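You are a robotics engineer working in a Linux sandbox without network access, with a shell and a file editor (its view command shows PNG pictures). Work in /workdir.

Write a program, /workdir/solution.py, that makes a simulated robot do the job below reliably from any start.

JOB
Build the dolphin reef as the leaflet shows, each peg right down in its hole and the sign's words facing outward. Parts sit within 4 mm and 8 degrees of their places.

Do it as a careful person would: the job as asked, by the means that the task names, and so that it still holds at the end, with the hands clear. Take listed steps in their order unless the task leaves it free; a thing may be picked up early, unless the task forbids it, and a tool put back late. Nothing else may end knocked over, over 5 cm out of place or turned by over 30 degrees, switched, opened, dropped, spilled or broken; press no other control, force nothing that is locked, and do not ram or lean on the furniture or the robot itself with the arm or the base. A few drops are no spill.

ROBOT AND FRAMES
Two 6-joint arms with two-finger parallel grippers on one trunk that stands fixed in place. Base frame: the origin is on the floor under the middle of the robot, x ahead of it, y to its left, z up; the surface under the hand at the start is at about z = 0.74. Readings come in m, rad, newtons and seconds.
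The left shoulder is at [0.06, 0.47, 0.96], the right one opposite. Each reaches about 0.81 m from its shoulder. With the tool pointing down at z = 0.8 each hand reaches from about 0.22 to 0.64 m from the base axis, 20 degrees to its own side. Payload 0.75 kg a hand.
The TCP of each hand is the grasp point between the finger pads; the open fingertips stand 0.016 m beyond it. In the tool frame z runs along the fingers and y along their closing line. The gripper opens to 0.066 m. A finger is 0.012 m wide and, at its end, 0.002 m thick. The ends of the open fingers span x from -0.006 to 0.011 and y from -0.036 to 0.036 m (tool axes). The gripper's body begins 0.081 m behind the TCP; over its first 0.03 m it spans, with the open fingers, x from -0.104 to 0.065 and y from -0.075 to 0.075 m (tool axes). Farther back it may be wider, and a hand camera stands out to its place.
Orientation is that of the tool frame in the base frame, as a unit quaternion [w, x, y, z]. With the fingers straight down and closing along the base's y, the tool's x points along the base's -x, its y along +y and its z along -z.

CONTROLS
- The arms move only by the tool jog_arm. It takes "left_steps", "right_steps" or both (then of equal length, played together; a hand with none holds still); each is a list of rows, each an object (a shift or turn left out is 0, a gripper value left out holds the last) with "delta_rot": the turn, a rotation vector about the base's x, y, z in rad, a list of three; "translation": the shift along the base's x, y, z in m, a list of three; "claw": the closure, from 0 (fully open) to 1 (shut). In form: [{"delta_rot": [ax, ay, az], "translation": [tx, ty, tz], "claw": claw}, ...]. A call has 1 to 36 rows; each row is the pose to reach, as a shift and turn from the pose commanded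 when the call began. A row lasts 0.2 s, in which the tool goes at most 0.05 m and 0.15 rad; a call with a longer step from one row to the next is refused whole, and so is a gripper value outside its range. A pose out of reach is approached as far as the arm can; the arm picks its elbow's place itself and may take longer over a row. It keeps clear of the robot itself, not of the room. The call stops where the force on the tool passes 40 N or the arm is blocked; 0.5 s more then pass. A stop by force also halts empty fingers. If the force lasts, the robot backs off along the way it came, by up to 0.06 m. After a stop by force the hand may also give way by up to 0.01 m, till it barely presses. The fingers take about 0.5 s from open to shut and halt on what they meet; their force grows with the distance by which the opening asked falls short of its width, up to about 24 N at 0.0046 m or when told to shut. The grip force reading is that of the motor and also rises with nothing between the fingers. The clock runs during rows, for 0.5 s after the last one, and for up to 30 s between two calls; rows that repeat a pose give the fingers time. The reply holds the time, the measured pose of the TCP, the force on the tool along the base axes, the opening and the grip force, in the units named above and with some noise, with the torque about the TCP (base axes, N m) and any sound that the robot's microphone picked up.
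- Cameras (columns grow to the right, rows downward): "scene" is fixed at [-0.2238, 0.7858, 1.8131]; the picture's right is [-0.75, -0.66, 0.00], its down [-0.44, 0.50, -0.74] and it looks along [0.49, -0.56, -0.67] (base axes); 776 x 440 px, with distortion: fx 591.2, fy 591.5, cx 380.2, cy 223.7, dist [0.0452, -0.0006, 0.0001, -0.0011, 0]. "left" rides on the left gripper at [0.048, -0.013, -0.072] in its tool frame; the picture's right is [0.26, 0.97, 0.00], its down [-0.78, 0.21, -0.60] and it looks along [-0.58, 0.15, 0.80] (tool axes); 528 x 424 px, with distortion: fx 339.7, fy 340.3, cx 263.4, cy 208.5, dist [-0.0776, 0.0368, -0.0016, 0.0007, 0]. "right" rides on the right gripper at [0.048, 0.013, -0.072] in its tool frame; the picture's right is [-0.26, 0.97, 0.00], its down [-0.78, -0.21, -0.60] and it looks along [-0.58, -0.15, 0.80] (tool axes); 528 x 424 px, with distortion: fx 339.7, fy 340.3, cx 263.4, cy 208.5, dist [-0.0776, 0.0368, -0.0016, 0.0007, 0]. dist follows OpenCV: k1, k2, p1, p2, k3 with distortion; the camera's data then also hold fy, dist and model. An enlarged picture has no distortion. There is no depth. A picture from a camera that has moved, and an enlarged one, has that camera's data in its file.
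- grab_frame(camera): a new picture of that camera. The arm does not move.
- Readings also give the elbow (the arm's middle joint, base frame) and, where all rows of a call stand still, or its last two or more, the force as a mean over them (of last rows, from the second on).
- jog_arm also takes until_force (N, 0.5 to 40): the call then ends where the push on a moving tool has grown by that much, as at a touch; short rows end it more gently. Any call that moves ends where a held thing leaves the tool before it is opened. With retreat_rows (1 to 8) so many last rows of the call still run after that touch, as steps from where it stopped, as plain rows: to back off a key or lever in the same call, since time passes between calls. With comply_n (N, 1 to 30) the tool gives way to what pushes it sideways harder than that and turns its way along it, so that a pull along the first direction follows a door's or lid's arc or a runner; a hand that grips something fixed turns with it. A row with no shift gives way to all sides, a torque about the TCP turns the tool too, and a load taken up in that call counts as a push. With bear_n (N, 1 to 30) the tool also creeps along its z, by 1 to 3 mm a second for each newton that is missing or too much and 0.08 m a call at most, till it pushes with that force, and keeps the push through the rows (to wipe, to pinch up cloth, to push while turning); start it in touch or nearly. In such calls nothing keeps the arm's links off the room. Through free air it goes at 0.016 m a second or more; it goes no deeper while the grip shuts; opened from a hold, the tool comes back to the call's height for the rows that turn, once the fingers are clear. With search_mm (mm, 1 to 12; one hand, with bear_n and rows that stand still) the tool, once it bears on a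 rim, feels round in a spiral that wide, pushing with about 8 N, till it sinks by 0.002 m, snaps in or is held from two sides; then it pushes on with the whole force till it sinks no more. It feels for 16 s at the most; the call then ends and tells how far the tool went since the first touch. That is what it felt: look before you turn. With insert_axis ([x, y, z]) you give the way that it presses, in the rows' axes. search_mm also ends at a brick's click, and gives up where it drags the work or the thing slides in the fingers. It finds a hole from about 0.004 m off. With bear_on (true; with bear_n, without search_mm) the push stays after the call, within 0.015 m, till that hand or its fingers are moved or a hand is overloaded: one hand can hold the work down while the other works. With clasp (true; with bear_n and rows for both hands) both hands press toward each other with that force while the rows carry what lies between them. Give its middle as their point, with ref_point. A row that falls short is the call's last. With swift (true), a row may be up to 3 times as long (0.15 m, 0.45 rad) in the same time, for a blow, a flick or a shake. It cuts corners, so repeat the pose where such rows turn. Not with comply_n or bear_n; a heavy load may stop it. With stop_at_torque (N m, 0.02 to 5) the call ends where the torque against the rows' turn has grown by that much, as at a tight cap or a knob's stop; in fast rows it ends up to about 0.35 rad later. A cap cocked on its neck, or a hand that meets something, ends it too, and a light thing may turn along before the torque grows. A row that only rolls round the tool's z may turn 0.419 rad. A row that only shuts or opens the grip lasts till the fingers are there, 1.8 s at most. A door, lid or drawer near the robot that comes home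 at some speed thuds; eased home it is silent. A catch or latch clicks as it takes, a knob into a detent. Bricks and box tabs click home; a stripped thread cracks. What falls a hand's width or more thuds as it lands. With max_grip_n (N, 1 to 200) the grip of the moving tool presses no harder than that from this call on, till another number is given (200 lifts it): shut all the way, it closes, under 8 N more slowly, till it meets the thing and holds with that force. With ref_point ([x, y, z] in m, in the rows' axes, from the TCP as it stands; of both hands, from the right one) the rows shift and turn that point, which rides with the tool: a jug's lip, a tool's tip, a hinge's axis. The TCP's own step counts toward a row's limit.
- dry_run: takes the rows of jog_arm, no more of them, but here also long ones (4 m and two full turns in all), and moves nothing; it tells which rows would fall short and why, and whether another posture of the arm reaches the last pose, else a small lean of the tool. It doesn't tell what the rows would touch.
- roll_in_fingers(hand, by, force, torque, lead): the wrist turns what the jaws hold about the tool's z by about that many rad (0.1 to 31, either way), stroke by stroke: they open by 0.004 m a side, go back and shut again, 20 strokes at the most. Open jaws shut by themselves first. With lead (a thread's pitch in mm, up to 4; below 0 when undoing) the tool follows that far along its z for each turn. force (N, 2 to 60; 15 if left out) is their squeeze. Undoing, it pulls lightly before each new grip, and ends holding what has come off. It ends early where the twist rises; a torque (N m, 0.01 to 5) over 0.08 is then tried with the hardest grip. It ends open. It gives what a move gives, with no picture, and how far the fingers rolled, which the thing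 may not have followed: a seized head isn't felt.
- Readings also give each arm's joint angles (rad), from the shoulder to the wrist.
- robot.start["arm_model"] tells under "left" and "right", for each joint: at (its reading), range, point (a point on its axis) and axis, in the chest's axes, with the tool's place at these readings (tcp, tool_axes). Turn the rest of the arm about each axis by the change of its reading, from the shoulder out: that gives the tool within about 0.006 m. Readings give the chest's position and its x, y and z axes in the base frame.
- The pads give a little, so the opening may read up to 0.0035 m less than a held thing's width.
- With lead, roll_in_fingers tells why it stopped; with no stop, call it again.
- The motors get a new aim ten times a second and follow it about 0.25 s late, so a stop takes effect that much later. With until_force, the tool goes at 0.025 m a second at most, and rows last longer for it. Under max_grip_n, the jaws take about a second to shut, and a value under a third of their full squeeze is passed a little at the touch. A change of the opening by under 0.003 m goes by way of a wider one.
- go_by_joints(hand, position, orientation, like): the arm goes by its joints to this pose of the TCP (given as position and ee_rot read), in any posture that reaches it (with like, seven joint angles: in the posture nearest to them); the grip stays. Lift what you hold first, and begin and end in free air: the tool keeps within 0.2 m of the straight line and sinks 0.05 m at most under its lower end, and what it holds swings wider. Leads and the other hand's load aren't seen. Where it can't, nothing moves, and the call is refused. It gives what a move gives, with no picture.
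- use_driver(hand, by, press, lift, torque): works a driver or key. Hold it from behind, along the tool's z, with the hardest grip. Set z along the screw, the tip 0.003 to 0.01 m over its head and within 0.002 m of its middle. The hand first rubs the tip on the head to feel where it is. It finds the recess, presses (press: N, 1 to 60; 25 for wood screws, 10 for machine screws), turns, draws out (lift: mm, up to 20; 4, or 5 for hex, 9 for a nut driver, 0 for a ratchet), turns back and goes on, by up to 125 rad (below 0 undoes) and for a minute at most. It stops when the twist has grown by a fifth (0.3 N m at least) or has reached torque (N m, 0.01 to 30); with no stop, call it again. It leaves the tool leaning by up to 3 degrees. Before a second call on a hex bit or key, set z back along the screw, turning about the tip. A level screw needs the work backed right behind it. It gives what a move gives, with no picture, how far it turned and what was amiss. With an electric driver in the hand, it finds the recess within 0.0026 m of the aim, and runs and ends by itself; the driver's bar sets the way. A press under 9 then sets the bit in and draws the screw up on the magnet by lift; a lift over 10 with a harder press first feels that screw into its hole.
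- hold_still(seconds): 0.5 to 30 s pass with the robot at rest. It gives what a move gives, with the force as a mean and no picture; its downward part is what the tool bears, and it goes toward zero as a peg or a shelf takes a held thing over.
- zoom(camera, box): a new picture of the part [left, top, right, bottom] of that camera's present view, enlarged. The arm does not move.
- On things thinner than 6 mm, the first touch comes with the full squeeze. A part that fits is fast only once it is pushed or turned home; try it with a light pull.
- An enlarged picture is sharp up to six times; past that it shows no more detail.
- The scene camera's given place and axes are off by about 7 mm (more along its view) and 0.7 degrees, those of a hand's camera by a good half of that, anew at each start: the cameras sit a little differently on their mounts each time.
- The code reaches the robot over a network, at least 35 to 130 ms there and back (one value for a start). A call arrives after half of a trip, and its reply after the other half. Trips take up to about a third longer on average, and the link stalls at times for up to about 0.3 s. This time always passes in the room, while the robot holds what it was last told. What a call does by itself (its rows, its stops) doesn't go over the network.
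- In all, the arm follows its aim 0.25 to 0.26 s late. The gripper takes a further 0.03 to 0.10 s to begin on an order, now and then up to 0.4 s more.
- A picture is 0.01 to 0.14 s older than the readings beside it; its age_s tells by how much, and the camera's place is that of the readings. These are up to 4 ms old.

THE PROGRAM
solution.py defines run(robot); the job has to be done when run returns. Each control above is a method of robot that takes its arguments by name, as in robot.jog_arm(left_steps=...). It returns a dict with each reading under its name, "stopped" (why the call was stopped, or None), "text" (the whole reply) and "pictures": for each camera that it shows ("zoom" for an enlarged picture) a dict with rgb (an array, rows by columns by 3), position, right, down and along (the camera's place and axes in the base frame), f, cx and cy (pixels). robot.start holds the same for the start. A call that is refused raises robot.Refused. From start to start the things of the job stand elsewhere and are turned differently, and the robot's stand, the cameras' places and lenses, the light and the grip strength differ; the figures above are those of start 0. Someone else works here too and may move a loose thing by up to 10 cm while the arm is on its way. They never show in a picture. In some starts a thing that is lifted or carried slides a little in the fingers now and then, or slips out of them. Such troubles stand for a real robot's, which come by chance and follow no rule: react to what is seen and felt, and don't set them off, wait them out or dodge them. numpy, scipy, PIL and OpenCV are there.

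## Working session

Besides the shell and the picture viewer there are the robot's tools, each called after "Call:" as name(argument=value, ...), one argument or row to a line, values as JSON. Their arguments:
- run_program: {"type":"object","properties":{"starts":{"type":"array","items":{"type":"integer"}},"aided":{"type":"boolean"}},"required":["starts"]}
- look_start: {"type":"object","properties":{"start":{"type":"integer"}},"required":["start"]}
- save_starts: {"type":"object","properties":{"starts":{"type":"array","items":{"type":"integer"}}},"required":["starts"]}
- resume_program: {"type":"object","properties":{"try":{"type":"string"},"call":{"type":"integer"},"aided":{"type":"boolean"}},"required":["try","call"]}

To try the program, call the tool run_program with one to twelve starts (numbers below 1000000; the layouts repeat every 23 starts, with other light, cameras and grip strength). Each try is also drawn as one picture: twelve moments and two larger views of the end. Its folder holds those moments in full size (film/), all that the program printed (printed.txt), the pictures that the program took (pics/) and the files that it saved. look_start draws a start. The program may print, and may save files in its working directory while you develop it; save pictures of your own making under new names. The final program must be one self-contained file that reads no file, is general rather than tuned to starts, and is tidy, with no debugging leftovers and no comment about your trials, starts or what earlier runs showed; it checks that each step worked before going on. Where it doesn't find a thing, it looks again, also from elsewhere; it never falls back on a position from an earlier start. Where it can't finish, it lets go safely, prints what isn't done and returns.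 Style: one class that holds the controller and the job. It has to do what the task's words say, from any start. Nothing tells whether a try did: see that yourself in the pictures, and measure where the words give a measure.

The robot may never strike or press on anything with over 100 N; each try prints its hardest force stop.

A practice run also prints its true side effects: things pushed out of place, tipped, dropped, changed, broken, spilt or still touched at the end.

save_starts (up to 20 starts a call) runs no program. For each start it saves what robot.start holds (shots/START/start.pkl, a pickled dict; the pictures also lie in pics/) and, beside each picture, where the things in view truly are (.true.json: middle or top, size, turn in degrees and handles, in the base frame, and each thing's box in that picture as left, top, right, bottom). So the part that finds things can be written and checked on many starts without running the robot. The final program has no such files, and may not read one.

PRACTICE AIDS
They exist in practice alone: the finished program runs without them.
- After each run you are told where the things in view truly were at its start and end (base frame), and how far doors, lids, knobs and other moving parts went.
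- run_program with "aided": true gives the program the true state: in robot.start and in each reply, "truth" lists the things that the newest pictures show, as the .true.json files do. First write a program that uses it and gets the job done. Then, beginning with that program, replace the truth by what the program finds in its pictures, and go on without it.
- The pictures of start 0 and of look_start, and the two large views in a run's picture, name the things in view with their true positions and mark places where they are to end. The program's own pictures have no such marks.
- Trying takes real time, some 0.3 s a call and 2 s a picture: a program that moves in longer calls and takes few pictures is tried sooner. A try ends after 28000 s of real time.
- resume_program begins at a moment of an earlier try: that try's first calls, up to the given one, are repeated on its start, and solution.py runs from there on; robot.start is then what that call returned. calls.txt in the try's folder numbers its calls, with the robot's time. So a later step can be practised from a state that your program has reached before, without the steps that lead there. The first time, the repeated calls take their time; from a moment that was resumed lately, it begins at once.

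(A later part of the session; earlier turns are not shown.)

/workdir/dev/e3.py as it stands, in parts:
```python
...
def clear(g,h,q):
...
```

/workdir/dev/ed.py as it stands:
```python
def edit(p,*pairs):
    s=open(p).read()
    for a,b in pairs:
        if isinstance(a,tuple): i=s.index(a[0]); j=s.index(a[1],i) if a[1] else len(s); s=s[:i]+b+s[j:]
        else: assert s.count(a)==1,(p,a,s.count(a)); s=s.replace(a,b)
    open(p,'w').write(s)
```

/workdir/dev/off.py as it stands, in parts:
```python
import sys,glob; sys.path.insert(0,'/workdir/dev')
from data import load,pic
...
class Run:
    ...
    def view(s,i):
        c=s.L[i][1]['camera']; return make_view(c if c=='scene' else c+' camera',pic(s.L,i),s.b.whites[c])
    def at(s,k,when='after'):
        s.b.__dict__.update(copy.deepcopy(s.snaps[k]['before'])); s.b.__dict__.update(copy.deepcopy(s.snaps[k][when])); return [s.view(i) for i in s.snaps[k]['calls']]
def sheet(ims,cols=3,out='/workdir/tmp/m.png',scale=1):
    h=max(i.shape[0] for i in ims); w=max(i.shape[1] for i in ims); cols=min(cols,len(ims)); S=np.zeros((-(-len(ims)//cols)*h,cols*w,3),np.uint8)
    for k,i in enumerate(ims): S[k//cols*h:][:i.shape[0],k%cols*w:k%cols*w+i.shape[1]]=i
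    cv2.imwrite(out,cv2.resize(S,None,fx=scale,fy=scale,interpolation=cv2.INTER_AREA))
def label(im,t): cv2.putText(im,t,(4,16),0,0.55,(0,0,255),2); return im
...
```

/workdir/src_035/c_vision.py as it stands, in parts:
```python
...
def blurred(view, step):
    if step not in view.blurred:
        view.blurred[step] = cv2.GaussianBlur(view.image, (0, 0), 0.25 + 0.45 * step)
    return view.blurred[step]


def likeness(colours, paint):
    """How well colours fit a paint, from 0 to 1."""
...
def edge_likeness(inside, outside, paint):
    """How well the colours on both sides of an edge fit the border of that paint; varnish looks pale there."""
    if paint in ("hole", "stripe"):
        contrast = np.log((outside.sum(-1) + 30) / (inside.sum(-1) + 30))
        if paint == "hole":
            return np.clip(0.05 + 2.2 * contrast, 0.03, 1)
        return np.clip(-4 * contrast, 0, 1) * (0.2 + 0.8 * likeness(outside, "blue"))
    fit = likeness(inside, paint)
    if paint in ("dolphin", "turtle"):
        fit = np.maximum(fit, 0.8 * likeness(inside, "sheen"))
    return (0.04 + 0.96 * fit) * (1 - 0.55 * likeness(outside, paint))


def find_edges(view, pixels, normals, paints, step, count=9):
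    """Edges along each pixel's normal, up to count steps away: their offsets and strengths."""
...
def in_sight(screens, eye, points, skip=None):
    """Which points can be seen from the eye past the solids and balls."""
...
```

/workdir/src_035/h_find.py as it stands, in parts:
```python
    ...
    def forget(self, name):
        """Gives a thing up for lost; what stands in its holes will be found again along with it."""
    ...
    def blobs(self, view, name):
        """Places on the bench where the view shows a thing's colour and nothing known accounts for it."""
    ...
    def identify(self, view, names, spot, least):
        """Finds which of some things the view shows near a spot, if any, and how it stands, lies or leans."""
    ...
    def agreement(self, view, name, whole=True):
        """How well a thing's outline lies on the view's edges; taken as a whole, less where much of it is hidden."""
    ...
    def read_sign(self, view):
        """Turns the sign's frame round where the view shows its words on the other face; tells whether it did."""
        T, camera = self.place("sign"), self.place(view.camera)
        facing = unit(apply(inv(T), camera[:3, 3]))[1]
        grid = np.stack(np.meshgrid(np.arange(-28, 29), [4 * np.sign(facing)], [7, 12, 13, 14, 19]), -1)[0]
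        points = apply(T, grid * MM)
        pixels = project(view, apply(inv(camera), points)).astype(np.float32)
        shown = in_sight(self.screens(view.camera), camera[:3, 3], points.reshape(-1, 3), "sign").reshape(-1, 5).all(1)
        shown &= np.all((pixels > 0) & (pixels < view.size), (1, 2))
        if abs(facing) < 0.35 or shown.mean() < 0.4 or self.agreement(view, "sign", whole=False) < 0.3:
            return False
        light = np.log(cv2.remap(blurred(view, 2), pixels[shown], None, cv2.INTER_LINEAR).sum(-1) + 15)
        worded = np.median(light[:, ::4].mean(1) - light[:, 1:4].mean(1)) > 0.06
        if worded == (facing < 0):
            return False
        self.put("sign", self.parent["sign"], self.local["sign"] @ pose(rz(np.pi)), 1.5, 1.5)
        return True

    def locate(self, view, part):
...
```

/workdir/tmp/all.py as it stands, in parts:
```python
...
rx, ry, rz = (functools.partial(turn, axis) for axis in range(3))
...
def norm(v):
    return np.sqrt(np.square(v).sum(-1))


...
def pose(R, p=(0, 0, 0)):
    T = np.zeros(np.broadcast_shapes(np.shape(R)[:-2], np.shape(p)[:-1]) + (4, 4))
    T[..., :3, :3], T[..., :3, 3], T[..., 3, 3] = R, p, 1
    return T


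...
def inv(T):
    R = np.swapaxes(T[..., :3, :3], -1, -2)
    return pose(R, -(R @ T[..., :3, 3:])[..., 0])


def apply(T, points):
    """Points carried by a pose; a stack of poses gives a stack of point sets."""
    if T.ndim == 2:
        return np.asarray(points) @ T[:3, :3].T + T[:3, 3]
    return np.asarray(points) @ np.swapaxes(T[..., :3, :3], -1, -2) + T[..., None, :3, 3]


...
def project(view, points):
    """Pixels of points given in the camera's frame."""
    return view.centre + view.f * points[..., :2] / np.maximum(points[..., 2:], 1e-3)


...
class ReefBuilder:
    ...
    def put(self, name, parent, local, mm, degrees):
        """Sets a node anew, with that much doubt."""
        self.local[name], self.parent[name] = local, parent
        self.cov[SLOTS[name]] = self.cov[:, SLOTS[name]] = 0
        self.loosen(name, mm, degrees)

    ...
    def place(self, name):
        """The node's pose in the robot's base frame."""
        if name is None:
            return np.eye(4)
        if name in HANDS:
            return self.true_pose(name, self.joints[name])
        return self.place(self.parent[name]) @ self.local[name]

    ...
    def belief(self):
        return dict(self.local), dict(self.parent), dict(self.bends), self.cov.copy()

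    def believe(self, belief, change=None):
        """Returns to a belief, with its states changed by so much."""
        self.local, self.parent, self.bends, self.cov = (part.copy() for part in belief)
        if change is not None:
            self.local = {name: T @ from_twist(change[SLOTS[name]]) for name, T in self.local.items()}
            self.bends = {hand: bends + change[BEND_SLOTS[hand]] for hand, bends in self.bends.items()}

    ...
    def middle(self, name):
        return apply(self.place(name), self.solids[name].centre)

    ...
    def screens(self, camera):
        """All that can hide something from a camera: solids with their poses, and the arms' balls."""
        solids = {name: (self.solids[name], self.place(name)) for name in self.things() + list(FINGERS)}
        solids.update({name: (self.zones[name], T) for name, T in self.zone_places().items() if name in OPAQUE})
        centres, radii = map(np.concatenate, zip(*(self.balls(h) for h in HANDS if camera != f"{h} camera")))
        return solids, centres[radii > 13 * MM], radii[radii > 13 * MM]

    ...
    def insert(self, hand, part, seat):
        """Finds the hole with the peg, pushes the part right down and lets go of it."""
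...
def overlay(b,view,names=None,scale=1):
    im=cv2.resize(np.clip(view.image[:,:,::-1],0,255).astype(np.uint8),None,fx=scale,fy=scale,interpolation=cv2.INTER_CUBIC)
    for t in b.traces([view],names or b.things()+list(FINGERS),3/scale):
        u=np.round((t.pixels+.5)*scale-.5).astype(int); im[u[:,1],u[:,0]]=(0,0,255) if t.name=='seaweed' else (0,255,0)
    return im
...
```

View /workdir/tmp/m.png

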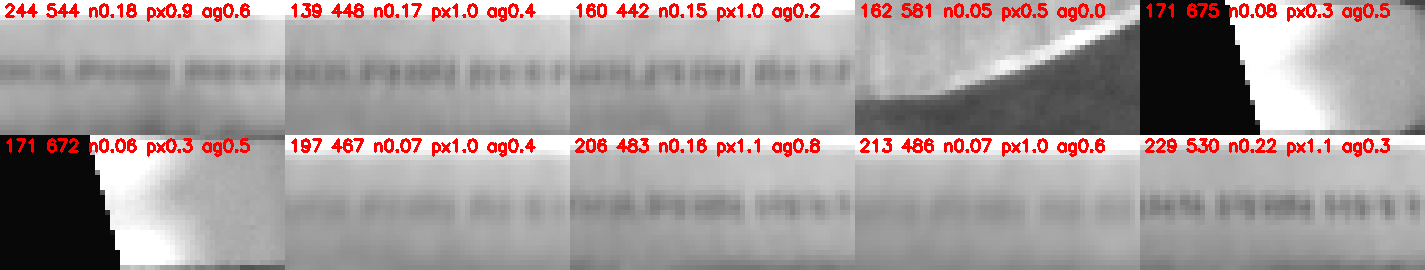

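```bash
cd /workdir && cat > tmp/e.py <<'EOF'
import sys; sys.path.insert(0,'/workdir/dev'); from ed import edit
edit('/workdir/src/c_vision.py',('''        fit = np.maximum(fit, 0.8 * likeness(inside, "sheen"))
''','''        fit = np.maximum(fit, 0.8 * likeness(inside, "sheen"))
    if paint == "sign":
        # The pale sign glares white where it faces the light.
        fit = np.maximum(fit, np.clip((inside.mean(-1) - 200) / 30, 0, 1))
'''))
edit('/workdir/src/h_find.py',
('[7, 12, 13, 14, 19]), -1)[0]','np.arange(5, 22)), -1)[0]'),
('''        shown = in_sight(self.screens(view.camera), camera[:3, 3], points.reshape(-1, 3), "sign").reshape(-1, 5).all(1)
        shown &= np.all((pixels > 0) & (pixels < view.size), (1, 2))
''','''        clear = in_sight(self.screens(view.camera), camera[:3, 3], points.reshape(-1, 3), "sign")
        shown = clear.reshape(len(grid), -1).all(1) & np.all((pixels > 0) & (pixels < view.size), (1, 2))
'''),
(('        light = np.log(cv2.remap(blurred(view, 2)','        self.put("sign", self.parent["sign"]'),
'''        light = np.log(cv2.remap(blurred(view, 1), pixels[shown], None, cv2.INTER_LINEAR).sum(-1) + 15)

        # A letter's stroke is darker than the face both below and above it.
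        below, above = np.maximum.accumulate(light, 1), np.maximum.accumulate(light[:, ::-1], 1)[:, ::-1]
        ink = np.median((np.minimum(below, above) - light).max(1))
        backwards = ink < 0.045 if facing < 0 else ink > 0.1
        if backwards:
    '''),
('''pose(rz(np.pi)), 1.5, 1.5)
        return True
''','''pose(rz(np.pi)), 1.5, 1.5)
        return backwards
'''))
EOF
./py tmp/e.py; sed -n 206,228p src/h_find.py
cat > dev/signs4.py <<'EOF'
import off
from off import *
el1=off.edge_likeness
def el0(i,o,p): return (0.04+0.96*likeness(i,p))*(1-0.55*likeness(o,p)) if p=='sign' else el1(i,o,p)
n=0; false=[]; reads=[0,0]
for d in sorted(sum((glob.glob('/workdir/runs/'+a) for a in sys.argv[1:]),[])):
    if not os.path.exists(d+'/snaps.pkl'): continue
    R=Run(os.path.basename(d)); b=R.b
    for k,s in enumerate(R.snaps):
        if 'spot' in s and 'sign' in s['names']:
            r=[]
            for el in (el0,el1):
                off.edge_likeness=el; v=R.at(k,'before')[0]; b.riders={}; b.random=np.random.default_rng(0); ok=b.identify(v,s['names'],s['spot'],0.25)
                r.append((round(float(b.agreement(v,'sign')),2),np.round(b.middle('sign')*1000)) if ok else None)
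            print(d[-3:],k,*r,flush=True)
    # false finds: the sign is masked by staying known, and a second one is looked for at every blob of its paint
    off.edge_likeness=el1
    ks=[k for k,s in enumerate(R.snaps) if len(s['names'])>5 and 'spot' not in s and 'sign' in s['after']['local']][1:60:12]
    for k in ks:
        v=R.at(k)[0]
        if v.f>400: continue
        true=b.middle('sign'); b.riders={}; b.forget('sign'); st=b.belief()
        for spot in [x for x in b.blobs(v,'sign') if norm((x-true)[:2])>0.16][:2]:
            b.believe(copy.deepcopy(st)); n+=1
            if b.identify(v,['sign'],spot,0.3) and norm(b.middle('sign')-true)>0.03: false.append((d[-3:],k,round(float(b.agreement(v,'sign')),2)))
print(n,'blobs tried; false',false)
EOF
(timeout 550 ./py dev/signs4.py '021_*' '023_*' '027_*' '036_*' 2>&1 | tail -12 > tmp/a.txt &) ; timeout 550 ./py dev/signs4.py '020_*' '024_*' '025_*' 2>&1 | tail -14; sleep 20; cat tmp/a.txt
```

```text
    def read_sign(self, view):
        """Turns the sign's frame round where the view shows its words on the other face; tells whether it did."""
        T, camera = self.place("sign"), self.place(view.camera)
        facing = unit(apply(inv(T), camera[:3, 3]))[1]
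        grid = np.stack(np.meshgrid(np.arange(-28, 29), [4 * np.sign(facing)], np.arange(5, 22)), -1)[0]
        points = apply(T, grid * MM)
        pixels = project(view, apply(inv(camera), points)).astype(np.float32)
        clear = in_sight(self.screens(view.camera), camera[:3, 3], points.reshape(-1, 3), "sign")
        shown = clear.reshape(len(grid), -1).all(1) & np.all((pixels > 0) & (pixels < view.size), (1, 2))
        if abs(facing) < 0.35 or shown.mean() < 0.4 or self.agreement(view, "sign", whole=False) < 0.3:
            return False
        light = np.log(cv2.remap(blurred(view, 1), pixels[shown], None, cv2.INTER_LINEAR).sum(-1) + 15)

        # A letter's stroke is darker than the face both below and above it.
        below, above = np.maximum.accumulate(light, 1), np.maximum.accumulate(light[:, ::-1], 1)[:, ::-1]
        ink = np.median((np.minimum(below, above) - light).max(1))
        backwards = ink < 0.045 if facing < 0 else ink > 0.1
        if backwards:
            self.put("sign", self.parent["sign"], self.local["sign"] @ pose(rz(np.pi)), 1.5, 1.5)
        return backwards

    def locate(self, view, part):
        """Fits a part to a view, and identifies it anew where it fits badly; tells whether it is there."""
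165 539 (0.5, array([ 496., -132.,  785.])) (0.58, array([ 496., -132.,  785.]))
171 472 (0.36, array([463., 117., 744.])) (0.36, array([463., 117., 744.]))
171 473 (0.31, array([665.,  46., 759.])) (0.31, array([665.,  46., 759.]))
171 474 None None
171 477 None None
171 478 None None
171 479 None None
171 482 (0.35, array([838., 303., 744.])) (0.35, array([838., 303., 744.]))
171 483 (0.52, array([548., 119., 764.])) (0.52, array([548., 119., 764.]))
171 487 (0.32, array([549., 126., 744.])) (0.32, array([549., 126., 744.]))
171 490 None None
171 491 (0.52, array([ 423., -212.,  742.])) (0.52, array([ 423., -212.,  742.]))
171 495 (0.5, array([ 424., -211.,  743.])) (0.5, array([ 424., -211.,  743.]))
174 369 (0.62, array([445., -46., 802.])) (0.63, array([445., -46., 802.]))
200 blobs tried; false [('161', 30, 0.45), ('161', 60, 0.35), ('161', 94, 0.4), ('164', 19, 0.48), ('166', 36, 0.37), ('172', 30, 0.39), ('172', 144, 0.39), ('172', 176, 0.37), ('176', 31, 0.33), ('180', 88, 0.36), ('180', 88, 0.43), ('182', 47, 0.41), ('185', 21, 0.33), ('185', 90, 0.47), ('185', 90, 0.4), ('185', 123, 0.36), ('186', 57, 0.35), ('190', 125, 0.5), ('190', 125, 0.47), ('190', 155, 0.43), ('191', 22, 0.37), ('191', 120, 0.42), ('191', 120, 0.36), ('192', 24, 0.42), ('192', 24, 0.47), ('193', 150, 0.41), ('194', 24, 0.31), ('194', 90, 0.39), ('194', 125, 0.41), ('195', 93, 0.47), ('195', 128, 0.39), ('196', 17, 0.34), ('242', 30, 0.35), ('242', 101, 0.32), ('242', 135, 0.37), ('242', 174, 0.35), ('243', 25, 0.33), ('243', 95, 0.49), ('243', 95, 0.46), ('243', 160, 0.34), ('243', 160, 0.44), ('244', 109, 0.38), ('245', 62, 0.35), ('246', 46, 0.38), ('247', 93, 0.37), ('328', 112, 0.38), ('332', 28, 0.36), ('332', 60, 0.39), ('332', 161, 0.47)]
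```

```bash
cd /workdir && cat > dev/signs5.py <<'EOF'
import off
from off import *
el1=off.edge_likeness
def el0(i,o,p): return (0.04+0.96*likeness(i,p))*(1-0.55*likeness(o,p)) if p=='sign' else el1(i,o,p)
ims=[]
for run,k in [('021*161',30),('021*164',19),('021*180',88),('023*185',90),('023*190',125),('023*190',155),('023*192',24),('023*195',93),('027*243',95),('027*243',160),('036*332',161)]:
    try: R=Run(run)
    except IndexError: R=Run('02[13]*'+run[-3:])
    b=R.b; o=[]
    for el in (el0,el1):
        off.edge_likeness=el; v=R.at(k)[0]; true=b.middle('sign'); b.riders={}; b.forget('sign'); st=b.belief(); best=0; im=None
        for spot in [x for x in b.blobs(v,'sign') if norm((x-true)[:2])>0.16][:2]:
            b.believe(copy.deepcopy(st)); b.random=np.random.default_rng(0)
            if b.identify(v,['sign'],spot,0.25) and norm(b.middle('sign')-true)>0.03 and b.agreement(v,'sign')>best:
                best=b.agreement(v,'sign'); im=overlay(b,v,['sign'],2); c=(project(v,apply(inv(b.place(v.camera)),b.middle('sign')))*2).astype(int)
                im=label(im[max(c[1]-110,0):c[1]+110,max(c[0]-130,0):c[0]+130].copy(),run[-3:]+' %.2f'%best)
        o.append(round(float(best),2))
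    if im is not None: ims.append(im)
    print(run[-3:],o,end='; ',flush=True)
sheet(ims,6)
EOF
timeout 550 ./py dev/signs5.py 2>&1 | tail -3; sed -n 72,96p src/h_find.py
```

```text
161 [0.45, 0.45]; 164 [0.48, 0.48]; 180 [0.3, 0.43]; 185 [0.47, 0.47]; 190 [0.5, 0.5]; 190 [0.42, 0.43]; 192 [0.47, 0.47]; 195 [0.0, 0.0]; 243 [0.52, 0.48]; 243 [0.33, 0.33]; 332 [0.47, 0.47];     def try_guess(self, view, name, T, on=None):
        """How well a thing agrees with the view once it is fitted from a guess, and the belief then.

        The guess has it loose, or in a hole of another thing. A fixture counts only with what stands in its holes.
        """
        prior, tilted, names = self.belief(), T[2, 2] < 0.9999, [name]
        handicap = 0.02 * tilted + (SURE_FIT - GOOD_FIT) * (name in self.local)
        if on:
            self.put(name, on, T, (0.5, 0.5, 4), 2)
        else:
            self.put(name, None, T, 0.05, 0.05)
            level = pose(T[:3, :3].T, self.solids[name].centre)
            self.loosen(name, (60, 60, 8 * tilted), (10 * tilted, 10 * tilted, 12), level)
        for part in LEAFLET:
            if part in self.riders and self.riders[part][0] in names and part not in self.local:
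                self.put(part, *self.riders[part], (0.5, 0.5, 0.2), (1, 1, 1.5))
                names.append(part)
        guess, results = self.belief(), []
        for step in (6, 3):
            self.refine([view], names, guess, np.zeros(STATES), step)
            own, *riders = (self.agreement(view, other) for other in names)
            results.append((min(own, 0.2 + max(riders, default=1)) - handicap, self.belief()))
        self.believe(prior)
        return max(results, key=lambda result: result[0])
```

View /workdir/tmp/m.png

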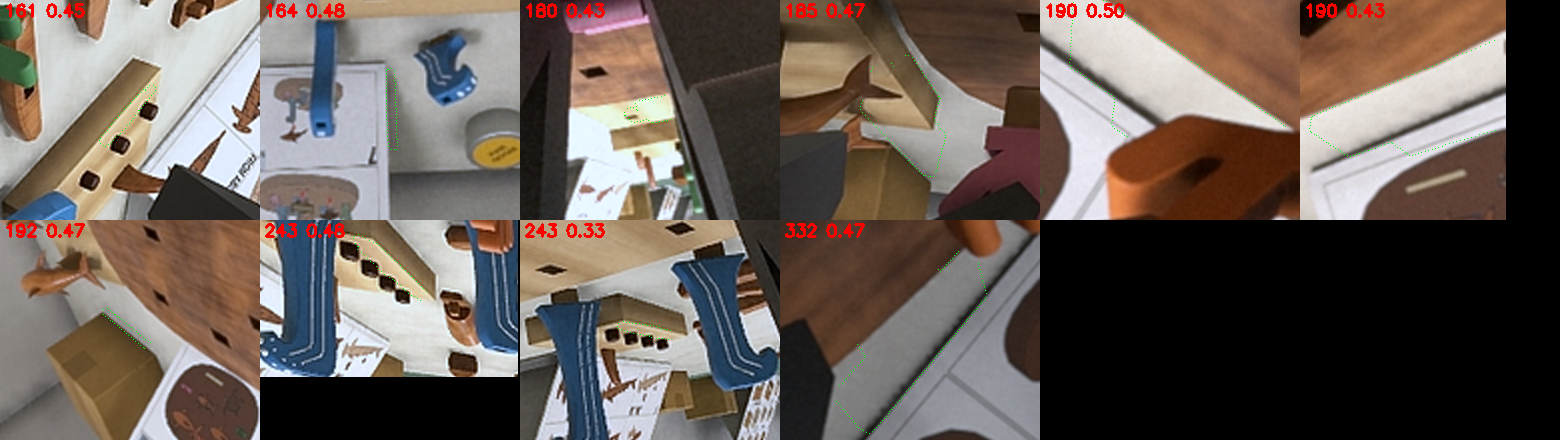

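```bash
cd /workdir && ./mk && ./py dev/lint.py; awk 'length>120' solution.py; md5sum solution.py; cp -r src src_037; cp solution.py tmp/solution_final_037.py
```

```text
2096 solution.py
nodoc __init__
cf38cda3c667ed46b026d595855d3fb7  solution.py
```

Call:
run_program(
  starts=[342,343,346,348,349,351,354,356,357,360,362,364],
)

```text
start 342: the program ran to its end; ended at 992 s after 531 calls; force stops 0; side effects: none; picture: runs/037_start342/film.png
truly, at the start (base frame, m): orange coral middle [0.457, 0.285, 0.779], turned -89.0 degrees; pink coral middle [0.458, 0.185, 0.774], turned -89.0 degrees; green seaweed middle [0.642, 0.409, 0.781], turned -146.0 degrees; tall wave middle [0.745, 0.356, 0.809], turned -101.0 degrees; medium wave middle [0.733, 0.23, 0.792], turned 10.0 degrees; short wave middle [0.363, 0.347, 0.775], turned -56.0 degrees; pegged turtle middle [0.412, -0.41, 0.755], turned 134.0 degrees; title sign middle [0.483, -0.302, 0.766], turned -93.0 degrees; large leaping dolphin middle [0.655, -0.36, 0.804], turned -93.0 degrees; medium leaping dolphin middle [0.573, -0.305, 0.802], turned -93.0 degrees; small leaping dolphin middle [0.565, -0.435, 0.798], turned -93.0 degrees; reef base middle [0.548, -0.058, 0.761], turned -90.0 degrees; drying board middle [0.543, 0.236, 0.75], turned -89.0 degrees; drying board middle [0.565, -0.365, 0.764], turned -93.0 degrees
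truly, at the end (base frame, m): orange coral middle [0.611, -0.043, 0.801], turned 91.0 degrees; pink coral middle [0.537, -0.173, 0.796], turned -90.0 degrees; green seaweed middle [0.541, 0.075, 0.81], turned 90.0 degrees; tall wave middle [0.604, -0.123, 0.838], turned -90.0 degrees; medium wave middle [0.577, 0.02, 0.822], turned -90.0 degrees; short wave middle [0.537, -0.085, 0.804], turned -89.0 degrees; pegged turtle middle [0.499, 0.006, 0.788], turned -90.0 degrees; title sign middle [0.479, -0.095, 0.788], turned -90.0 degrees; large leaping dolphin middle [0.605, -0.113, 0.923], turned -91.0 degrees; medium leaping dolphin middle [0.578, 0.028, 0.888], turned -91.0 degrees; small leaping dolphin middle [0.537, -0.078, 0.85], turned -89.0 degrees; hammer snout middle [0.459, 0.484, 0.747], turned -84.0 degrees; side fin middle [0.459, 0.567, 0.748], turned -90.0 degrees; hinge pin middle [0.578, 0.538, 0.761], turned -90.0 degrees; drying board middle [0.565, -0.365, 0.764], turned -94.0 degrees; hinge pin middle [0.578, 0.582, 0.761], turned -90.0 degrees
The dolphin reef is built.

start 343: the program ran to its end; ended at 929 s after 545 calls; force stops 0; side effects: none; picture: runs/037_start343/film.png
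truly, at the start (base frame, m): orange coral middle [0.448, 0.278, 0.779], turned -87.0 degrees; pink coral middle [0.453, 0.178, 0.774], turned -87.0 degrees; green seaweed middle [0.547, 0.402, 0.781], turned 157.0 degrees; tall wave middle [0.695, 0.307, 0.809], turned 73.0 degrees; medium wave middle [0.271, 0.065, 0.792], turned 17.0 degrees; short wave middle [0.689, 0.145, 0.76], turned 94.0 degrees; pegged turtle middle [0.33, -0.08, 0.759], turned 19.0 degrees; title sign middle [0.474, -0.336, 0.766], turned -89.0 degrees; large leaping dolphin middle [0.65, -0.379, 0.804], turned -89.0 degrees; medium leaping dolphin middle [0.564, -0.331, 0.802], turned -89.0 degrees; small leaping dolphin middle [0.567, -0.461, 0.798], turned -89.0 degrees; drying board middle [0.56, -0.392, 0.764], turned -89.0 degrees; reef base middle [0.548, -0.058, 0.761], turned -90.0 degrees; drying board middle [0.536, 0.233, 0.75], turned -87.0 degrees
truly, at the end (base frame, m): orange coral middle [0.611, -0.043, 0.801], turned -90.0 degrees; pink coral middle [0.537, -0.172, 0.796], turned 90.0 degrees; green seaweed middle [0.541, 0.075, 0.81], turned 90.0 degrees; tall wave middle [0.604, -0.123, 0.838], turned -91.0 degrees; medium wave middle [0.577, 0.02, 0.822], turned -90.0 degrees; short wave middle [0.537, -0.085, 0.804], turned -90.0 degrees; pegged turtle middle [0.499, 0.006, 0.788], turned -90.0 degrees; title sign middle [0.479, -0.095, 0.788], turned -90.0 degrees; medium leaping dolphin middle [0.577, 0.028, 0.888], turned -91.0 degrees; small leaping dolphin middle [0.538, -0.078, 0.85], turned -91.0 degrees; hammer snout middle [0.459, 0.485, 0.747], turned -84.0 degrees; side fin middle [0.459, 0.567, 0.748], turned -90.0 degrees; hinge pin middle [0.578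, 0.494, 0.761], turned -90.0 degrees; hinge pin middle [0.578, 0.538, 0.761], turned -90.0 degrees; drying board middle [0.563, -0.39, 0.764], turned -89.0 degrees; side fin middle [0.464, 0.652, 0.748], turned -90.0 degrees
The dolphin reef is built.

start 346: the program ran to its end; ended at 860 s after 465 calls; force stops 0; side effects: none; picture: runs/037_start346/film.png
truly, at the start (base frame, m): orange coral middle [0.455, 0.363, 0.779], turned -94.0 degrees; pink coral middle [0.449, 0.263, 0.774], turned -94.0 degrees; green seaweed middle [0.364, 0.279, 0.781], turned -57.0 degrees; tall wave middle [0.365, 0.058, 0.809], turned -71.0 degrees; medium wave middle [0.714, 0.302, 0.792], turned -110.0 degrees; short wave middle [0.669, 0.187, 0.775], turned 172.0 degrees; pegged turtle middle [0.304, -0.399, 0.759], turned -50.0 degrees; title sign middle [0.501, -0.25, 0.766], turned -95.0 degrees; large leaping dolphin middle [0.67, -0.314, 0.804], turned -95.0 degrees; medium leaping dolphin middle [0.59, -0.256, 0.802], turned -95.0 degrees; small leaping dolphin middle [0.579, -0.385, 0.798], turned -95.0 degrees; reef base middle [0.548, -0.008, 0.761], turned -90.0 degrees; drying board middle [0.537, 0.308, 0.75], turned -94.0 degrees; drying board middle [0.58, -0.316, 0.764], turned -95.0 degrees
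truly, at the end (base frame, m): orange coral middle [0.611, 0.007, 0.801], turned 90.0 degrees; pink coral middle [0.537, -0.123, 0.796], turned 90.0 degrees; green seaweed middle [0.541, 0.125, 0.81], turned 90.0 degrees; tall wave middle [0.604, -0.073, 0.838], turned -90.0 degrees; medium wave middle [0.577, 0.07, 0.822], turned -90.0 degrees; short wave middle [0.537, -0.035, 0.804], turned -90.0 degrees; pegged turtle middle [0.499, 0.056, 0.788], turned -90.0 degrees; title sign middle [0.479, -0.045, 0.788], turned -90.0 degrees; large leaping dolphin middle [0.604, -0.063, 0.923], turned -91.0 degrees; medium leaping dolphin middle [0.577, 0.078, 0.888], turned -91.0 degrees; small leaping dolphin middle [0.537, -0.028, 0.85], turned -90.0 degrees; hammer snout middle [0.459, 0.534, 0.747], turned -84.0 degrees; side fin middle [0.459, 0.617, 0.748], turned -90.0 degrees; drying board middle [0.537, 0.308, 0.75], turned -94.0 degrees; drying board middle [0.582, -0.314, 0.764], turned -95.0 degrees
The dolphin reef is built.

start 348: the program ran to its end; ended at 914 s after 505 calls; force stops 0; side effects: none; picture: runs/037_start348/film.png
truly, at the start (base frame, m): orange coral middle [0.434, 0.335, 0.779], turned -89.0 degrees; pink coral middle [0.435, 0.235, 0.774], turned -89.0 degrees; green seaweed middle [0.582, 0.457, 0.781], turned 136.0 degrees; tall wave middle [0.628, 0.481, 0.78], turned 91.0 degrees; medium wave middle [0.669, 0.191, 0.792], turned 0.0 degrees; short wave middle [0.688, 0.298, 0.775], turned 122.0 degrees; pegged turtle middle [0.717, -0.271, 0.759], turned -108.0 degrees; title sign middle [0.437, -0.316, 0.766], turned -81.0 degrees; large leaping dolphin middle [0.618, -0.337, 0.804], turned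 -81.0 degrees; medium leaping dolphin middle [0.526, -0.3, 0.802], turned -81.0 degrees; small leaping dolphin middle [0.546, -0.428, 0.798], turned -81.0 degrees; drying board middle [0.519, 0.287, 0.75], turned -89.0 degrees; reef base middle [0.548, -0.008, 0.761], turned -90.0 degrees; drying board middle [0.53, -0.36, 0.764], turned -81.0 degrees; hammer snout middle [0.459, 0.535, 0.747], turned -84.0 degrees
truly, at the end (base frame, m): orange coral middle [0.611, 0.007, 0.801], turned 90.0 degrees; pink coral middle [0.537, -0.122, 0.796], turned 90.0 degrees; green seaweed middle [0.541, 0.125, 0.81], turned 90.0 degrees; tall wave middle [0.604, -0.073, 0.838], turned -90.0 degrees; medium wave middle [0.577, 0.07, 0.822], turned -91.0 degrees; short wave middle [0.537, -0.035, 0.804], turned -90.0 degrees; pegged turtle middle [0.499, 0.056, 0.788], turned -91.0 degrees; title sign middle [0.479, -0.045, 0.788], turned -90.0 degrees; large leaping dolphin middle [0.604, -0.063, 0.923], turned -91.0 degrees; medium leaping dolphin middle [0.577, 0.079, 0.888], turned -91.0 degrees; small leaping dolphin middle [0.537, -0.028, 0.85], turned -90.0 degrees; hammer snout middle [0.459, 0.535, 0.747], turned -84.0 degrees; side fin middle [0.459, 0.617, 0.748], turned -90.0 degrees; drying board middle [0.532, -0.359, 0.764], turned -81.0 degrees; hinge pin middle [0.578, 0.544, 0.761], turned -90.0 degrees; hinge pin middle [0.578, 0.588, 0.761], turned -90.0 degrees
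The dolphin reef is built.

start 349: the program ran to its end; ended at 864 s after 480 calls; force stops 0; side effects: none; picture: runs/037_start349/film.png
truly, at the start (base frame, m): orange coral middle [0.464, 0.231, 0.779], turned -88.0 degrees; pink coral middle [0.468, 0.131, 0.774], turned -88.0 degrees; green seaweed middle [0.57, 0.34, 0.781], turned -33.0 degrees; tall wave middle [0.29, 0.075, 0.809], turned 43.0 degrees; medium wave middle [0.396, -0.025, 0.792], turned -122.0 degrees; short wave middle [0.727, 0.293, 0.775], turned -13.0 degrees; pegged turtle middle [0.264, -0.206, 0.759], turned 53.0 degrees; title sign middle [0.482, -0.406, 0.766], turned -90.0 degrees; large leaping dolphin middle [0.657, -0.455, 0.804], turned -90.0 degrees; medium leaping dolphin middle [0.572, -0.404, 0.802], turned -90.0 degrees; small leaping dolphin middle [0.571, -0.534, 0.798], turned -90.0 degrees; drying board middle [0.567, -0.464, 0.764], turned -90.0 degrees; reef base middle [0.548, -0.108, 0.761], turned -90.0 degrees; drying board middle [0.551, 0.184, 0.75], turned -88.0 degrees
truly, at the end (base frame, m): orange coral middle [0.611, -0.093, 0.801], turned 90.0 degrees; pink coral middle [0.537, -0.223, 0.796], turned -90.0 degrees; green seaweed middle [0.541, 0.025, 0.81], turned -90.0 degrees; tall wave middle [0.604, -0.173, 0.838], turned -90.0 degrees; medium wave middle [0.577, -0.03, 0.822], turned -90.0 degrees; short wave middle [0.537, -0.135, 0.804], turned -90.0 degrees; pegged turtle middle [0.499, -0.044, 0.788], turned -90.0 degrees; title sign middle [0.479, -0.145, 0.788], turned -90.0 degrees; large leaping dolphin middle [0.604, -0.163, 0.923], turned -89.0 degrees; medium leaping dolphin middle [0.577, -0.021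, 0.888], turned -91.0 degrees; small leaping dolphin middle [0.538, -0.128, 0.85], turned -91.0 degrees; hammer snout middle [0.459, 0.435, 0.747], turned -84.0 degrees; side fin middle [0.459, 0.517, 0.748], turned -90.0 degrees; hinge pin middle [0.578, 0.444, 0.761], turned -90.0 degrees; hinge pin middle [0.578, 0.488, 0.761], turned -90.0 degrees; hinge pin middle [0.578, 0.532, 0.761], turned -90.0 degrees
The dolphin reef is built.

start 351: the program ran to its end; ended at 898 s after 481 calls; force stops 0; side effects: none; picture: runs/037_start351/film.png
truly, at the start (base frame, m): orange coral middle [0.454, 0.35, 0.779], turned -90.0 degrees; pink coral middle [0.454, 0.25, 0.774], turned -90.0 degrees; green seaweed middle [0.548, 0.433, 0.781], turned -76.0 degrees; tall wave middle [0.745, 0.257, 0.809], turned 33.0 degrees; medium wave middle [0.709, 0.431, 0.792], turned 58.0 degrees; short wave middle [0.729, 0.324, 0.775], turned -11.0 degrees; pegged turtle middle [0.443, -0.498, 0.759], turned -92.0 degrees; title sign middle [0.43, -0.263, 0.766], turned -84.0 degrees; large leaping dolphin middle [0.609, -0.293, 0.804], turned -84.0 degrees; medium leaping dolphin middle [0.519, -0.252, 0.802], turned -84.0 degrees; small leaping dolphin middle [0.532, -0.381, 0.798], turned -84.0 degrees; side fin middle [0.464, 0.702, 0.748], turned -90.0 degrees; side fin middle [0.459, 0.617, 0.748], turned -90.0 degrees; reef base middle [0.548, -0.008, 0.761], turned -90.0 degrees; drying board middle [0.52, -0.312, 0.764], turned -84.0 degrees; hammer snout middle [0.459, 0.534, 0.747], turned -84.0 degrees
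truly, at the end (base frame, m): orange coral middle [0.611, 0.007, 0.801], turned -90.0 degrees; pink coral middle [0.537, -0.123, 0.796], turned -90.0 degrees; green seaweed middle [0.541, 0.125, 0.81], turned -90.0 degrees; tall wave middle [0.604, -0.073, 0.838], turned -90.0 degrees; medium wave middle [0.577, 0.07, 0.822], turned -90.0 degrees; short wave middle [0.537, -0.035, 0.804], turned -90.0 degrees; pegged turtle middle [0.499, 0.055, 0.788], turned -91.0 degrees; title sign middle [0.479, -0.045, 0.788], turned -90.0 degrees; large leaping dolphin middle [0.604, -0.062, 0.923], turned -91.0 degrees; medium leaping dolphin middle [0.577, 0.078, 0.888], turned -89.0 degrees; small leaping dolphin middle [0.537, -0.028, 0.85], turned -90.0 degrees; hammer snout middle [0.459, 0.534, 0.747], turned -84.0 degrees; side fin middle [0.459, 0.617, 0.748], turned -90.0 degrees; drying board middle [0.522, -0.311, 0.764], turned -85.0 degrees; hinge pin middle [0.578, 0.544, 0.761], turned -90.0 degrees; hinge pin middle [0.578, 0.588, 0.761], turned -90.0 degrees
The dolphin reef is built.

start 354: the program ran to its end; ended at 973 s after 504 calls; force stops 0; side effects: none; picture: runs/037_start354/film.png
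truly, at the start (base frame, m): orange coral middle [0.433, 0.285, 0.779], turned -91.0 degrees; pink coral middle [0.431, 0.185, 0.774], turned -91.0 degrees; green seaweed middle [0.301, 0.277, 0.781], turned 87.0 degrees; tall wave middle [0.708, 0.31, 0.809], turned 175.0 degrees; medium wave middle [0.476, 0.411, 0.792], turned -127.0 degrees; short wave middle [0.681, 0.242, 0.775], turned -92.0 degrees; pegged turtle middle [0.343, -0.122, 0.759], turned 157.0 degrees; title sign middle [0.461, -0.375, 0.766], turned -80.0 degrees; large leaping dolphin middle [0.642, -0.393, 0.804], turned -80.0 degrees; medium leaping dolphin middle [0.55, -0.358, 0.802], turned -80.0 degrees; small leaping dolphin middle [0.572, -0.485, 0.798], turned -80.0 degrees; drying board middle [0.517, 0.233, 0.75], turned -91.0 degrees; reef base middle [0.548, -0.058, 0.761], turned -90.0 degrees; hammer snout middle [0.459, 0.485, 0.747], turned -84.0 degrees
truly, at the end (base frame, m): orange coral middle [0.611, -0.043, 0.801], turned 91.0 degrees; pink coral middle [0.537, -0.173, 0.796], turned -90.0 degrees; green seaweed middle [0.541, 0.075, 0.81], turned -90.0 degrees; tall wave middle [0.604, -0.123, 0.838], turned -91.0 degrees; medium wave middle [0.577, 0.02, 0.822], turned -90.0 degrees; short wave middle [0.537, -0.085, 0.804], turned -91.0 degrees; pegged turtle middle [0.499, 0.006, 0.788], turned -89.0 degrees; title sign middle [0.479, -0.095, 0.788], turned -90.0 degrees; large leaping dolphin middle [0.604, -0.113, 0.923], turned -91.0 degrees; medium leaping dolphin middle [0.578, 0.028, 0.888], turned -91.0 degrees; small leaping dolphin middle [0.537, -0.079, 0.85], turned -91.0 degrees; hammer snout middle [0.459, 0.485, 0.747], turned -84.0 degrees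; side fin middle [0.459, 0.567, 0.748], turned -90.0 degrees; hinge pin middle [0.578, 0.494, 0.761], turned -90.0 degrees; hinge pin middle [0.578, 0.538, 0.761], turned -90.0 degrees; drying board middle [0.556, -0.416, 0.764], turned -81.0 degrees
The dolphin reef is built.

start 356: the program ran to its end; ended at 941 s after 524 calls; force stops 0; side effects: none; picture: runs/037_start356/film.png
truly, at the start (base frame, m): orange coral middle [0.399, 0.281, 0.779], turned -89.0 degrees; pink coral middle [0.401, 0.181, 0.774], turned -89.0 degrees; green seaweed middle [0.371, 0.069, 0.781], turned 89.0 degrees; tall wave middle [0.485, 0.404, 0.809], turned 83.0 degrees; medium wave middle [0.661, 0.241, 0.749], turned 105.0 degrees; short wave middle [0.737, 0.278, 0.775], turned -56.0 degrees; pegged turtle middle [0.354, -0.51, 0.757], turned -2.0 degrees; title sign middle [0.379, -0.32, 0.766], turned -91.0 degrees; large leaping dolphin middle [0.553, -0.371, 0.804], turned -91.0 degrees; medium leaping dolphin middle [0.469, -0.32, 0.802], turned -91.0 degrees; small leaping dolphin middle [0.467, -0.449, 0.798], turned -91.0 degrees; drying board middle [0.463, -0.38, 0.764], turned -91.0 degrees; reef base middle [0.548, -0.058, 0.761], turned -90.0 degrees; drying board middle [0.485, 0.233, 0.75], turned -89.0 degrees
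truly, at the end (base frame, m): orange coral middle [0.611, -0.043, 0.801], turned 91.0 degrees; pink coral middle [0.537, -0.173, 0.796], turned -90.0 degrees; green seaweed middle [0.541, 0.075, 0.81], turned 90.0 degrees; tall wave middle [0.604, -0.123, 0.838], turned -90.0 degrees; medium wave middle [0.577, 0.02, 0.822], turned -90.0 degrees; short wave middle [0.537, -0.085, 0.804], turned -90.0 degrees; pegged turtle middle [0.499, 0.006, 0.788], turned -88.0 degrees; title sign middle [0.479, -0.095, 0.788], turned -90.0 degrees; large leaping dolphin middle [0.605, -0.113, 0.923], turned -91.0 degrees; medium leaping dolphin middle [0.578, 0.028, 0.888], turned -90.0 degrees; small leaping dolphin middle [0.537, -0.078, 0.85], turned -90.0 degrees; hammer snout middle [0.459, 0.484, 0.747], turned -84.0 degrees; drying board middle [0.467, -0.378, 0.764], turned -92.0 degrees; side fin middle [0.459, 0.567, 0.748], turned -90.0 degrees; hinge pin middle [0.578, 0.494, 0.761], turned -90.0 degrees; hinge pin middle [0.578, 0.538, 0.761], turned -90.0 degrees
The dolphin reef is built.

start 357: the program ran to its end; ended at 1090 s after 604 calls; force stops 0; side effects: none; picture: runs/037_start357/film.png
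truly, at the start (base frame, m): orange coral middle [0.443, 0.28, 0.779], turned -86.0 degrees; pink coral middle [0.45, 0.18, 0.774], turned -86.0 degrees; green seaweed middle [0.507, 0.412, 0.781], turned 76.0 degrees; tall wave middle [0.409, 0.411, 0.809], turned -37.0 degrees; medium wave middle [0.702, 0.33, 0.792], turned 101.0 degrees; short wave middle [0.677, 0.156, 0.775], turned -72.0 degrees; pegged turtle middle [0.478, -0.504, 0.759], turned 112.0 degrees; title sign middle [0.525, -0.371, 0.766], turned -83.0 degrees; large leaping dolphin middle [0.705, -0.398, 0.804], turned -83.0 degrees; medium leaping dolphin middle [0.615, -0.358, 0.802], turned -83.0 degrees; small leaping dolphin middle [0.629, -0.487, 0.798], turned -83.0 degrees; reef base middle [0.548, -0.058, 0.761], turned -90.0 degrees; drying board middle [0.617, -0.419, 0.764], turned -83.0 degrees; drying board middle [0.531, 0.236, 0.75], turned -86.0 degrees
truly, at the end (base frame, m): orange coral middle [0.611, -0.043, 0.801], turned 91.0 degrees; pink coral middle [0.537, -0.173, 0.796], turned -90.0 degrees; green seaweed middle [0.541, 0.075, 0.81], turned -90.0 degrees; tall wave middle [0.604, -0.123, 0.838], turned -90.0 degrees; medium wave middle [0.577, 0.02, 0.822], turned -90.0 degrees; short wave middle [0.537, -0.085, 0.804], turned -90.0 degrees; pegged turtle middle [0.499, 0.006, 0.788], turned -90.0 degrees; title sign middle [0.479, -0.095, 0.788], turned -90.0 degrees; large leaping dolphin middle [0.604, -0.113, 0.923], turned -90.0 degrees; medium leaping dolphin middle [0.578, 0.028, 0.888], turned -91.0 degrees; small leaping dolphin middle [0.537, -0.078, 0.85], turned -90.0 degrees; hammer snout middle [0.459, 0.485, 0.747], turned -84.0 degrees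; side fin middle [0.459, 0.567, 0.748], turned -90.0 degrees; hinge pin middle [0.578, 0.494, 0.761], turned -90.0 degrees; hinge pin middle [0.578, 0.538, 0.761], turned -90.0 degrees; hinge pin middle [0.578, 0.582, 0.761], turned -90.0 degrees
Trouble: the turtle cannot be pushed home as it is held.
The dolphin reef is built.

start 360: the program ran to its end; ended at 946 s after 512 calls; force stops 0; side effects: none; picture: runs/037_start360/film.png
truly, at the start (base frame, m): orange coral middle [0.448, 0.304, 0.779], turned -88.0 degrees; pink coral middle [0.451, 0.204, 0.774], turned -88.0 degrees; green seaweed middle [0.563, 0.134, 0.781], turned -163.0 degrees; tall wave middle [0.316, 0.215, 0.762], turned 173.0 degrees; medium wave middle [0.607, 0.422, 0.792], turned -171.0 degrees; short wave middle [0.294, 0.034, 0.775], turned -26.0 degrees; pegged turtle middle [0.388, -0.046, 0.759], turned -81.0 degrees; title sign middle [0.41, -0.3, 0.766], turned -117.0 degrees; large leaping dolphin middle [0.544, -0.423, 0.804], turned -117.0 degrees; medium leaping dolphin middle [0.491, -0.34, 0.802], turned -117.0 degrees; small leaping dolphin middle [0.431, -0.455, 0.798], turned -117.0 degrees; drying board middle [0.534, 0.257, 0.75], turned -88.0 degrees; reef base middle [0.548, -0.058, 0.761], turned -90.0 degrees; drying board middle [0.459, -0.391, 0.764], turned -117.0 degrees; hammer snout middle [0.459, 0.484, 0.747], turned -84.0 degrees; hinge pin middle [0.578, 0.494, 0.761], turned -90.0 degrees
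truly, at the end (base frame, m): orange coral middle [0.611, -0.043, 0.801], turned -89.0 degrees; pink coral middle [0.537, -0.173, 0.796], turned 90.0 degrees; green seaweed middle [0.541, 0.075, 0.81], turned 90.0 degrees; tall wave middle [0.604, -0.123, 0.838], turned -90.0 degrees; medium wave middle [0.577, 0.02, 0.822], turned -90.0 degrees; short wave middle [0.537, -0.085, 0.804], turned -90.0 degrees; pegged turtle middle [0.499, 0.005, 0.788], turned -90.0 degrees; title sign middle [0.479, -0.095, 0.788], turned -90.0 degrees; large leaping dolphin middle [0.604, -0.112, 0.923], turned -90.0 degrees; medium leaping dolphin middle [0.577, 0.029, 0.888], turned -90.0 degrees; small leaping dolphin middle [0.537, -0.078, 0.85], turned -90.0 degrees; drying board middle [0.464, -0.389, 0.764], turned -118.0 degrees; hammer snout middle [0.459, 0.484, 0.747], turned -84.0 degrees; side fin middle [0.459, 0.567, 0.748], turned -90.0 degrees; hinge pin middle [0.578, 0.494, 0.761], turned -90.0 degrees; hinge pin middle [0.578, 0.538, 0.761], turned -90.0 degrees
The dolphin reef is built.

start 362: the program ran to its end; ended at 881 s after 489 calls; force stops 0; side effects: none; picture: runs/037_start362/film.png
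truly, at the start (base frame, m): orange coral middle [0.442, 0.277, 0.779], turned -90.0 degrees; pink coral middle [0.441, 0.176, 0.774], turned -90.0 degrees; green seaweed middle [0.728, 0.384, 0.781], turned -9.0 degrees; tall wave middle [0.332, 0.135, 0.809], turned -21.0 degrees; medium wave middle [0.32, 0.308, 0.749], turned 84.0 degrees; short wave middle [0.699, 0.307, 0.775], turned -43.0 degrees; pegged turtle middle [0.378, -0.192, 0.759], turned 33.0 degrees; title sign middle [0.475, -0.396, 0.766], turned -72.0 degrees; large leaping dolphin middle [0.656, -0.386, 0.804], turned -72.0 degrees; medium leaping dolphin middle [0.56, -0.365, 0.802], turned -72.0 degrees; small leaping dolphin middle [0.6, -0.489, 0.798], turned -72.0 degrees; drying board middle [0.526, 0.226, 0.75], turned -90.0 degrees; reef base middle [0.548, -0.058, 0.761], turned -90.0 degrees; hammer snout middle [0.459, 0.484, 0.747], turned -84.0 degrees; hinge pin middle [0.578, 0.494, 0.761], turned -90.0 degrees
truly, at the end (base frame, m): orange coral middle [0.611, -0.043, 0.801], turned 90.0 degrees; pink coral middle [0.537, -0.173, 0.796], turned -90.0 degrees; green seaweed middle [0.541, 0.075, 0.81], turned -90.0 degrees; tall wave middle [0.604, -0.123, 0.838], turned -90.0 degrees; medium wave middle [0.577, 0.019, 0.822], turned -90.0 degrees; short wave middle [0.537, -0.085, 0.804], turned -90.0 degrees; pegged turtle middle [0.499, 0.006, 0.788], turned -90.0 degrees; title sign middle [0.479, -0.095, 0.788], turned -90.0 degrees; large leaping dolphin middle [0.604, -0.113, 0.923], turned -90.0 degrees; medium leaping dolphin middle [0.577, 0.028, 0.888], turned -89.0 degrees; small leaping dolphin middle [0.537, -0.078, 0.85], turned -91.0 degrees; hammer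 snout middle [0.459, 0.484, 0.747], turned -84.0 degrees; side fin middle [0.459, 0.567, 0.748], turned -90.0 degrees; hinge pin middle [0.578, 0.494, 0.761], turned -90.0 degrees; hinge pin middle [0.578, 0.538, 0.761], turned -90.0 degrees; hinge pin middle [0.578, 0.582, 0.761], turned -90.0 degrees
The dolphin reef is built.

start 364: the program ran to its end; ended at 1050 s after 550 calls; force stops 0; side effects: none; picture: runs/037_start364/film.png
truly, at the start (base frame, m): orange coral middle [0.432, 0.341, 0.779], turned -89.0 degrees; pink coral middle [0.434, 0.241, 0.774], turned -89.0 degrees; green seaweed middle [0.718, 0.281, 0.781], turned -124.0 degrees; tall wave middle [0.36, 0.316, 0.809], turned 106.0 degrees; medium wave middle [0.726, 0.317, 0.749], turned 62.0 degrees; short wave middle [0.401, -0.102, 0.775], turned 43.0 degrees; pegged turtle middle [0.285, -0.229, 0.759], turned -72.0 degrees; title sign middle [0.501, -0.252, 0.766], turned -108.0 degrees; large leaping dolphin middle [0.653, -0.351, 0.804], turned -108.0 degrees; medium leaping dolphin middle [0.587, -0.277, 0.802], turned -108.0 degrees; small leaping dolphin middle [0.547, -0.401, 0.798], turned -108.0 degrees; drying board middle [0.518, 0.293, 0.75], turned -89.0 degrees; reef base middle [0.548, -0.008, 0.761], turned -90.0 degrees; drying board middle [0.564, -0.333, 0.764], turned -108.0 degrees; hammer snout middle [0.459, 0.534, 0.747], turned -84.0 degrees
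truly, at the end (base frame, m): orange coral middle [0.611, 0.007, 0.801], turned -90.0 degrees; pink coral middle [0.537, -0.123, 0.796], turned 90.0 degrees; green seaweed middle [0.541, 0.125, 0.81], turned -90.0 degrees; tall wave middle [0.604, -0.073, 0.838], turned -90.0 degrees; medium wave middle [0.577, 0.07, 0.822], turned -90.0 degrees; short wave middle [0.537, -0.035, 0.804], turned -90.0 degrees; pegged turtle middle [0.499, 0.056, 0.788], turned -90.0 degrees; title sign middle [0.479, -0.045, 0.788], turned -90.0 degrees; large leaping dolphin middle [0.605, -0.063, 0.923], turned -91.0 degrees; medium leaping dolphin middle [0.577, 0.078, 0.888], turned -89.0 degrees; small leaping dolphin middle [0.537, -0.028, 0.85], turned -90.0 degrees; hammer snout middle [0.459, 0.534, 0.747], turned -84.0 degrees; side fin middle [0.459, 0.617, 0.748], turned -90.0 degrees; hinge pin middle [0.578, 0.544, 0.761], turned -90.0 degrees; drying board middle [0.564, -0.333, 0.764], turned -108.0 degrees; hinge pin middle [0.578, 0.588, 0.761], turned -90.0 degrees
Trouble: the left hand has no good hold of the seaweed.
The dolphin reef is built.
```

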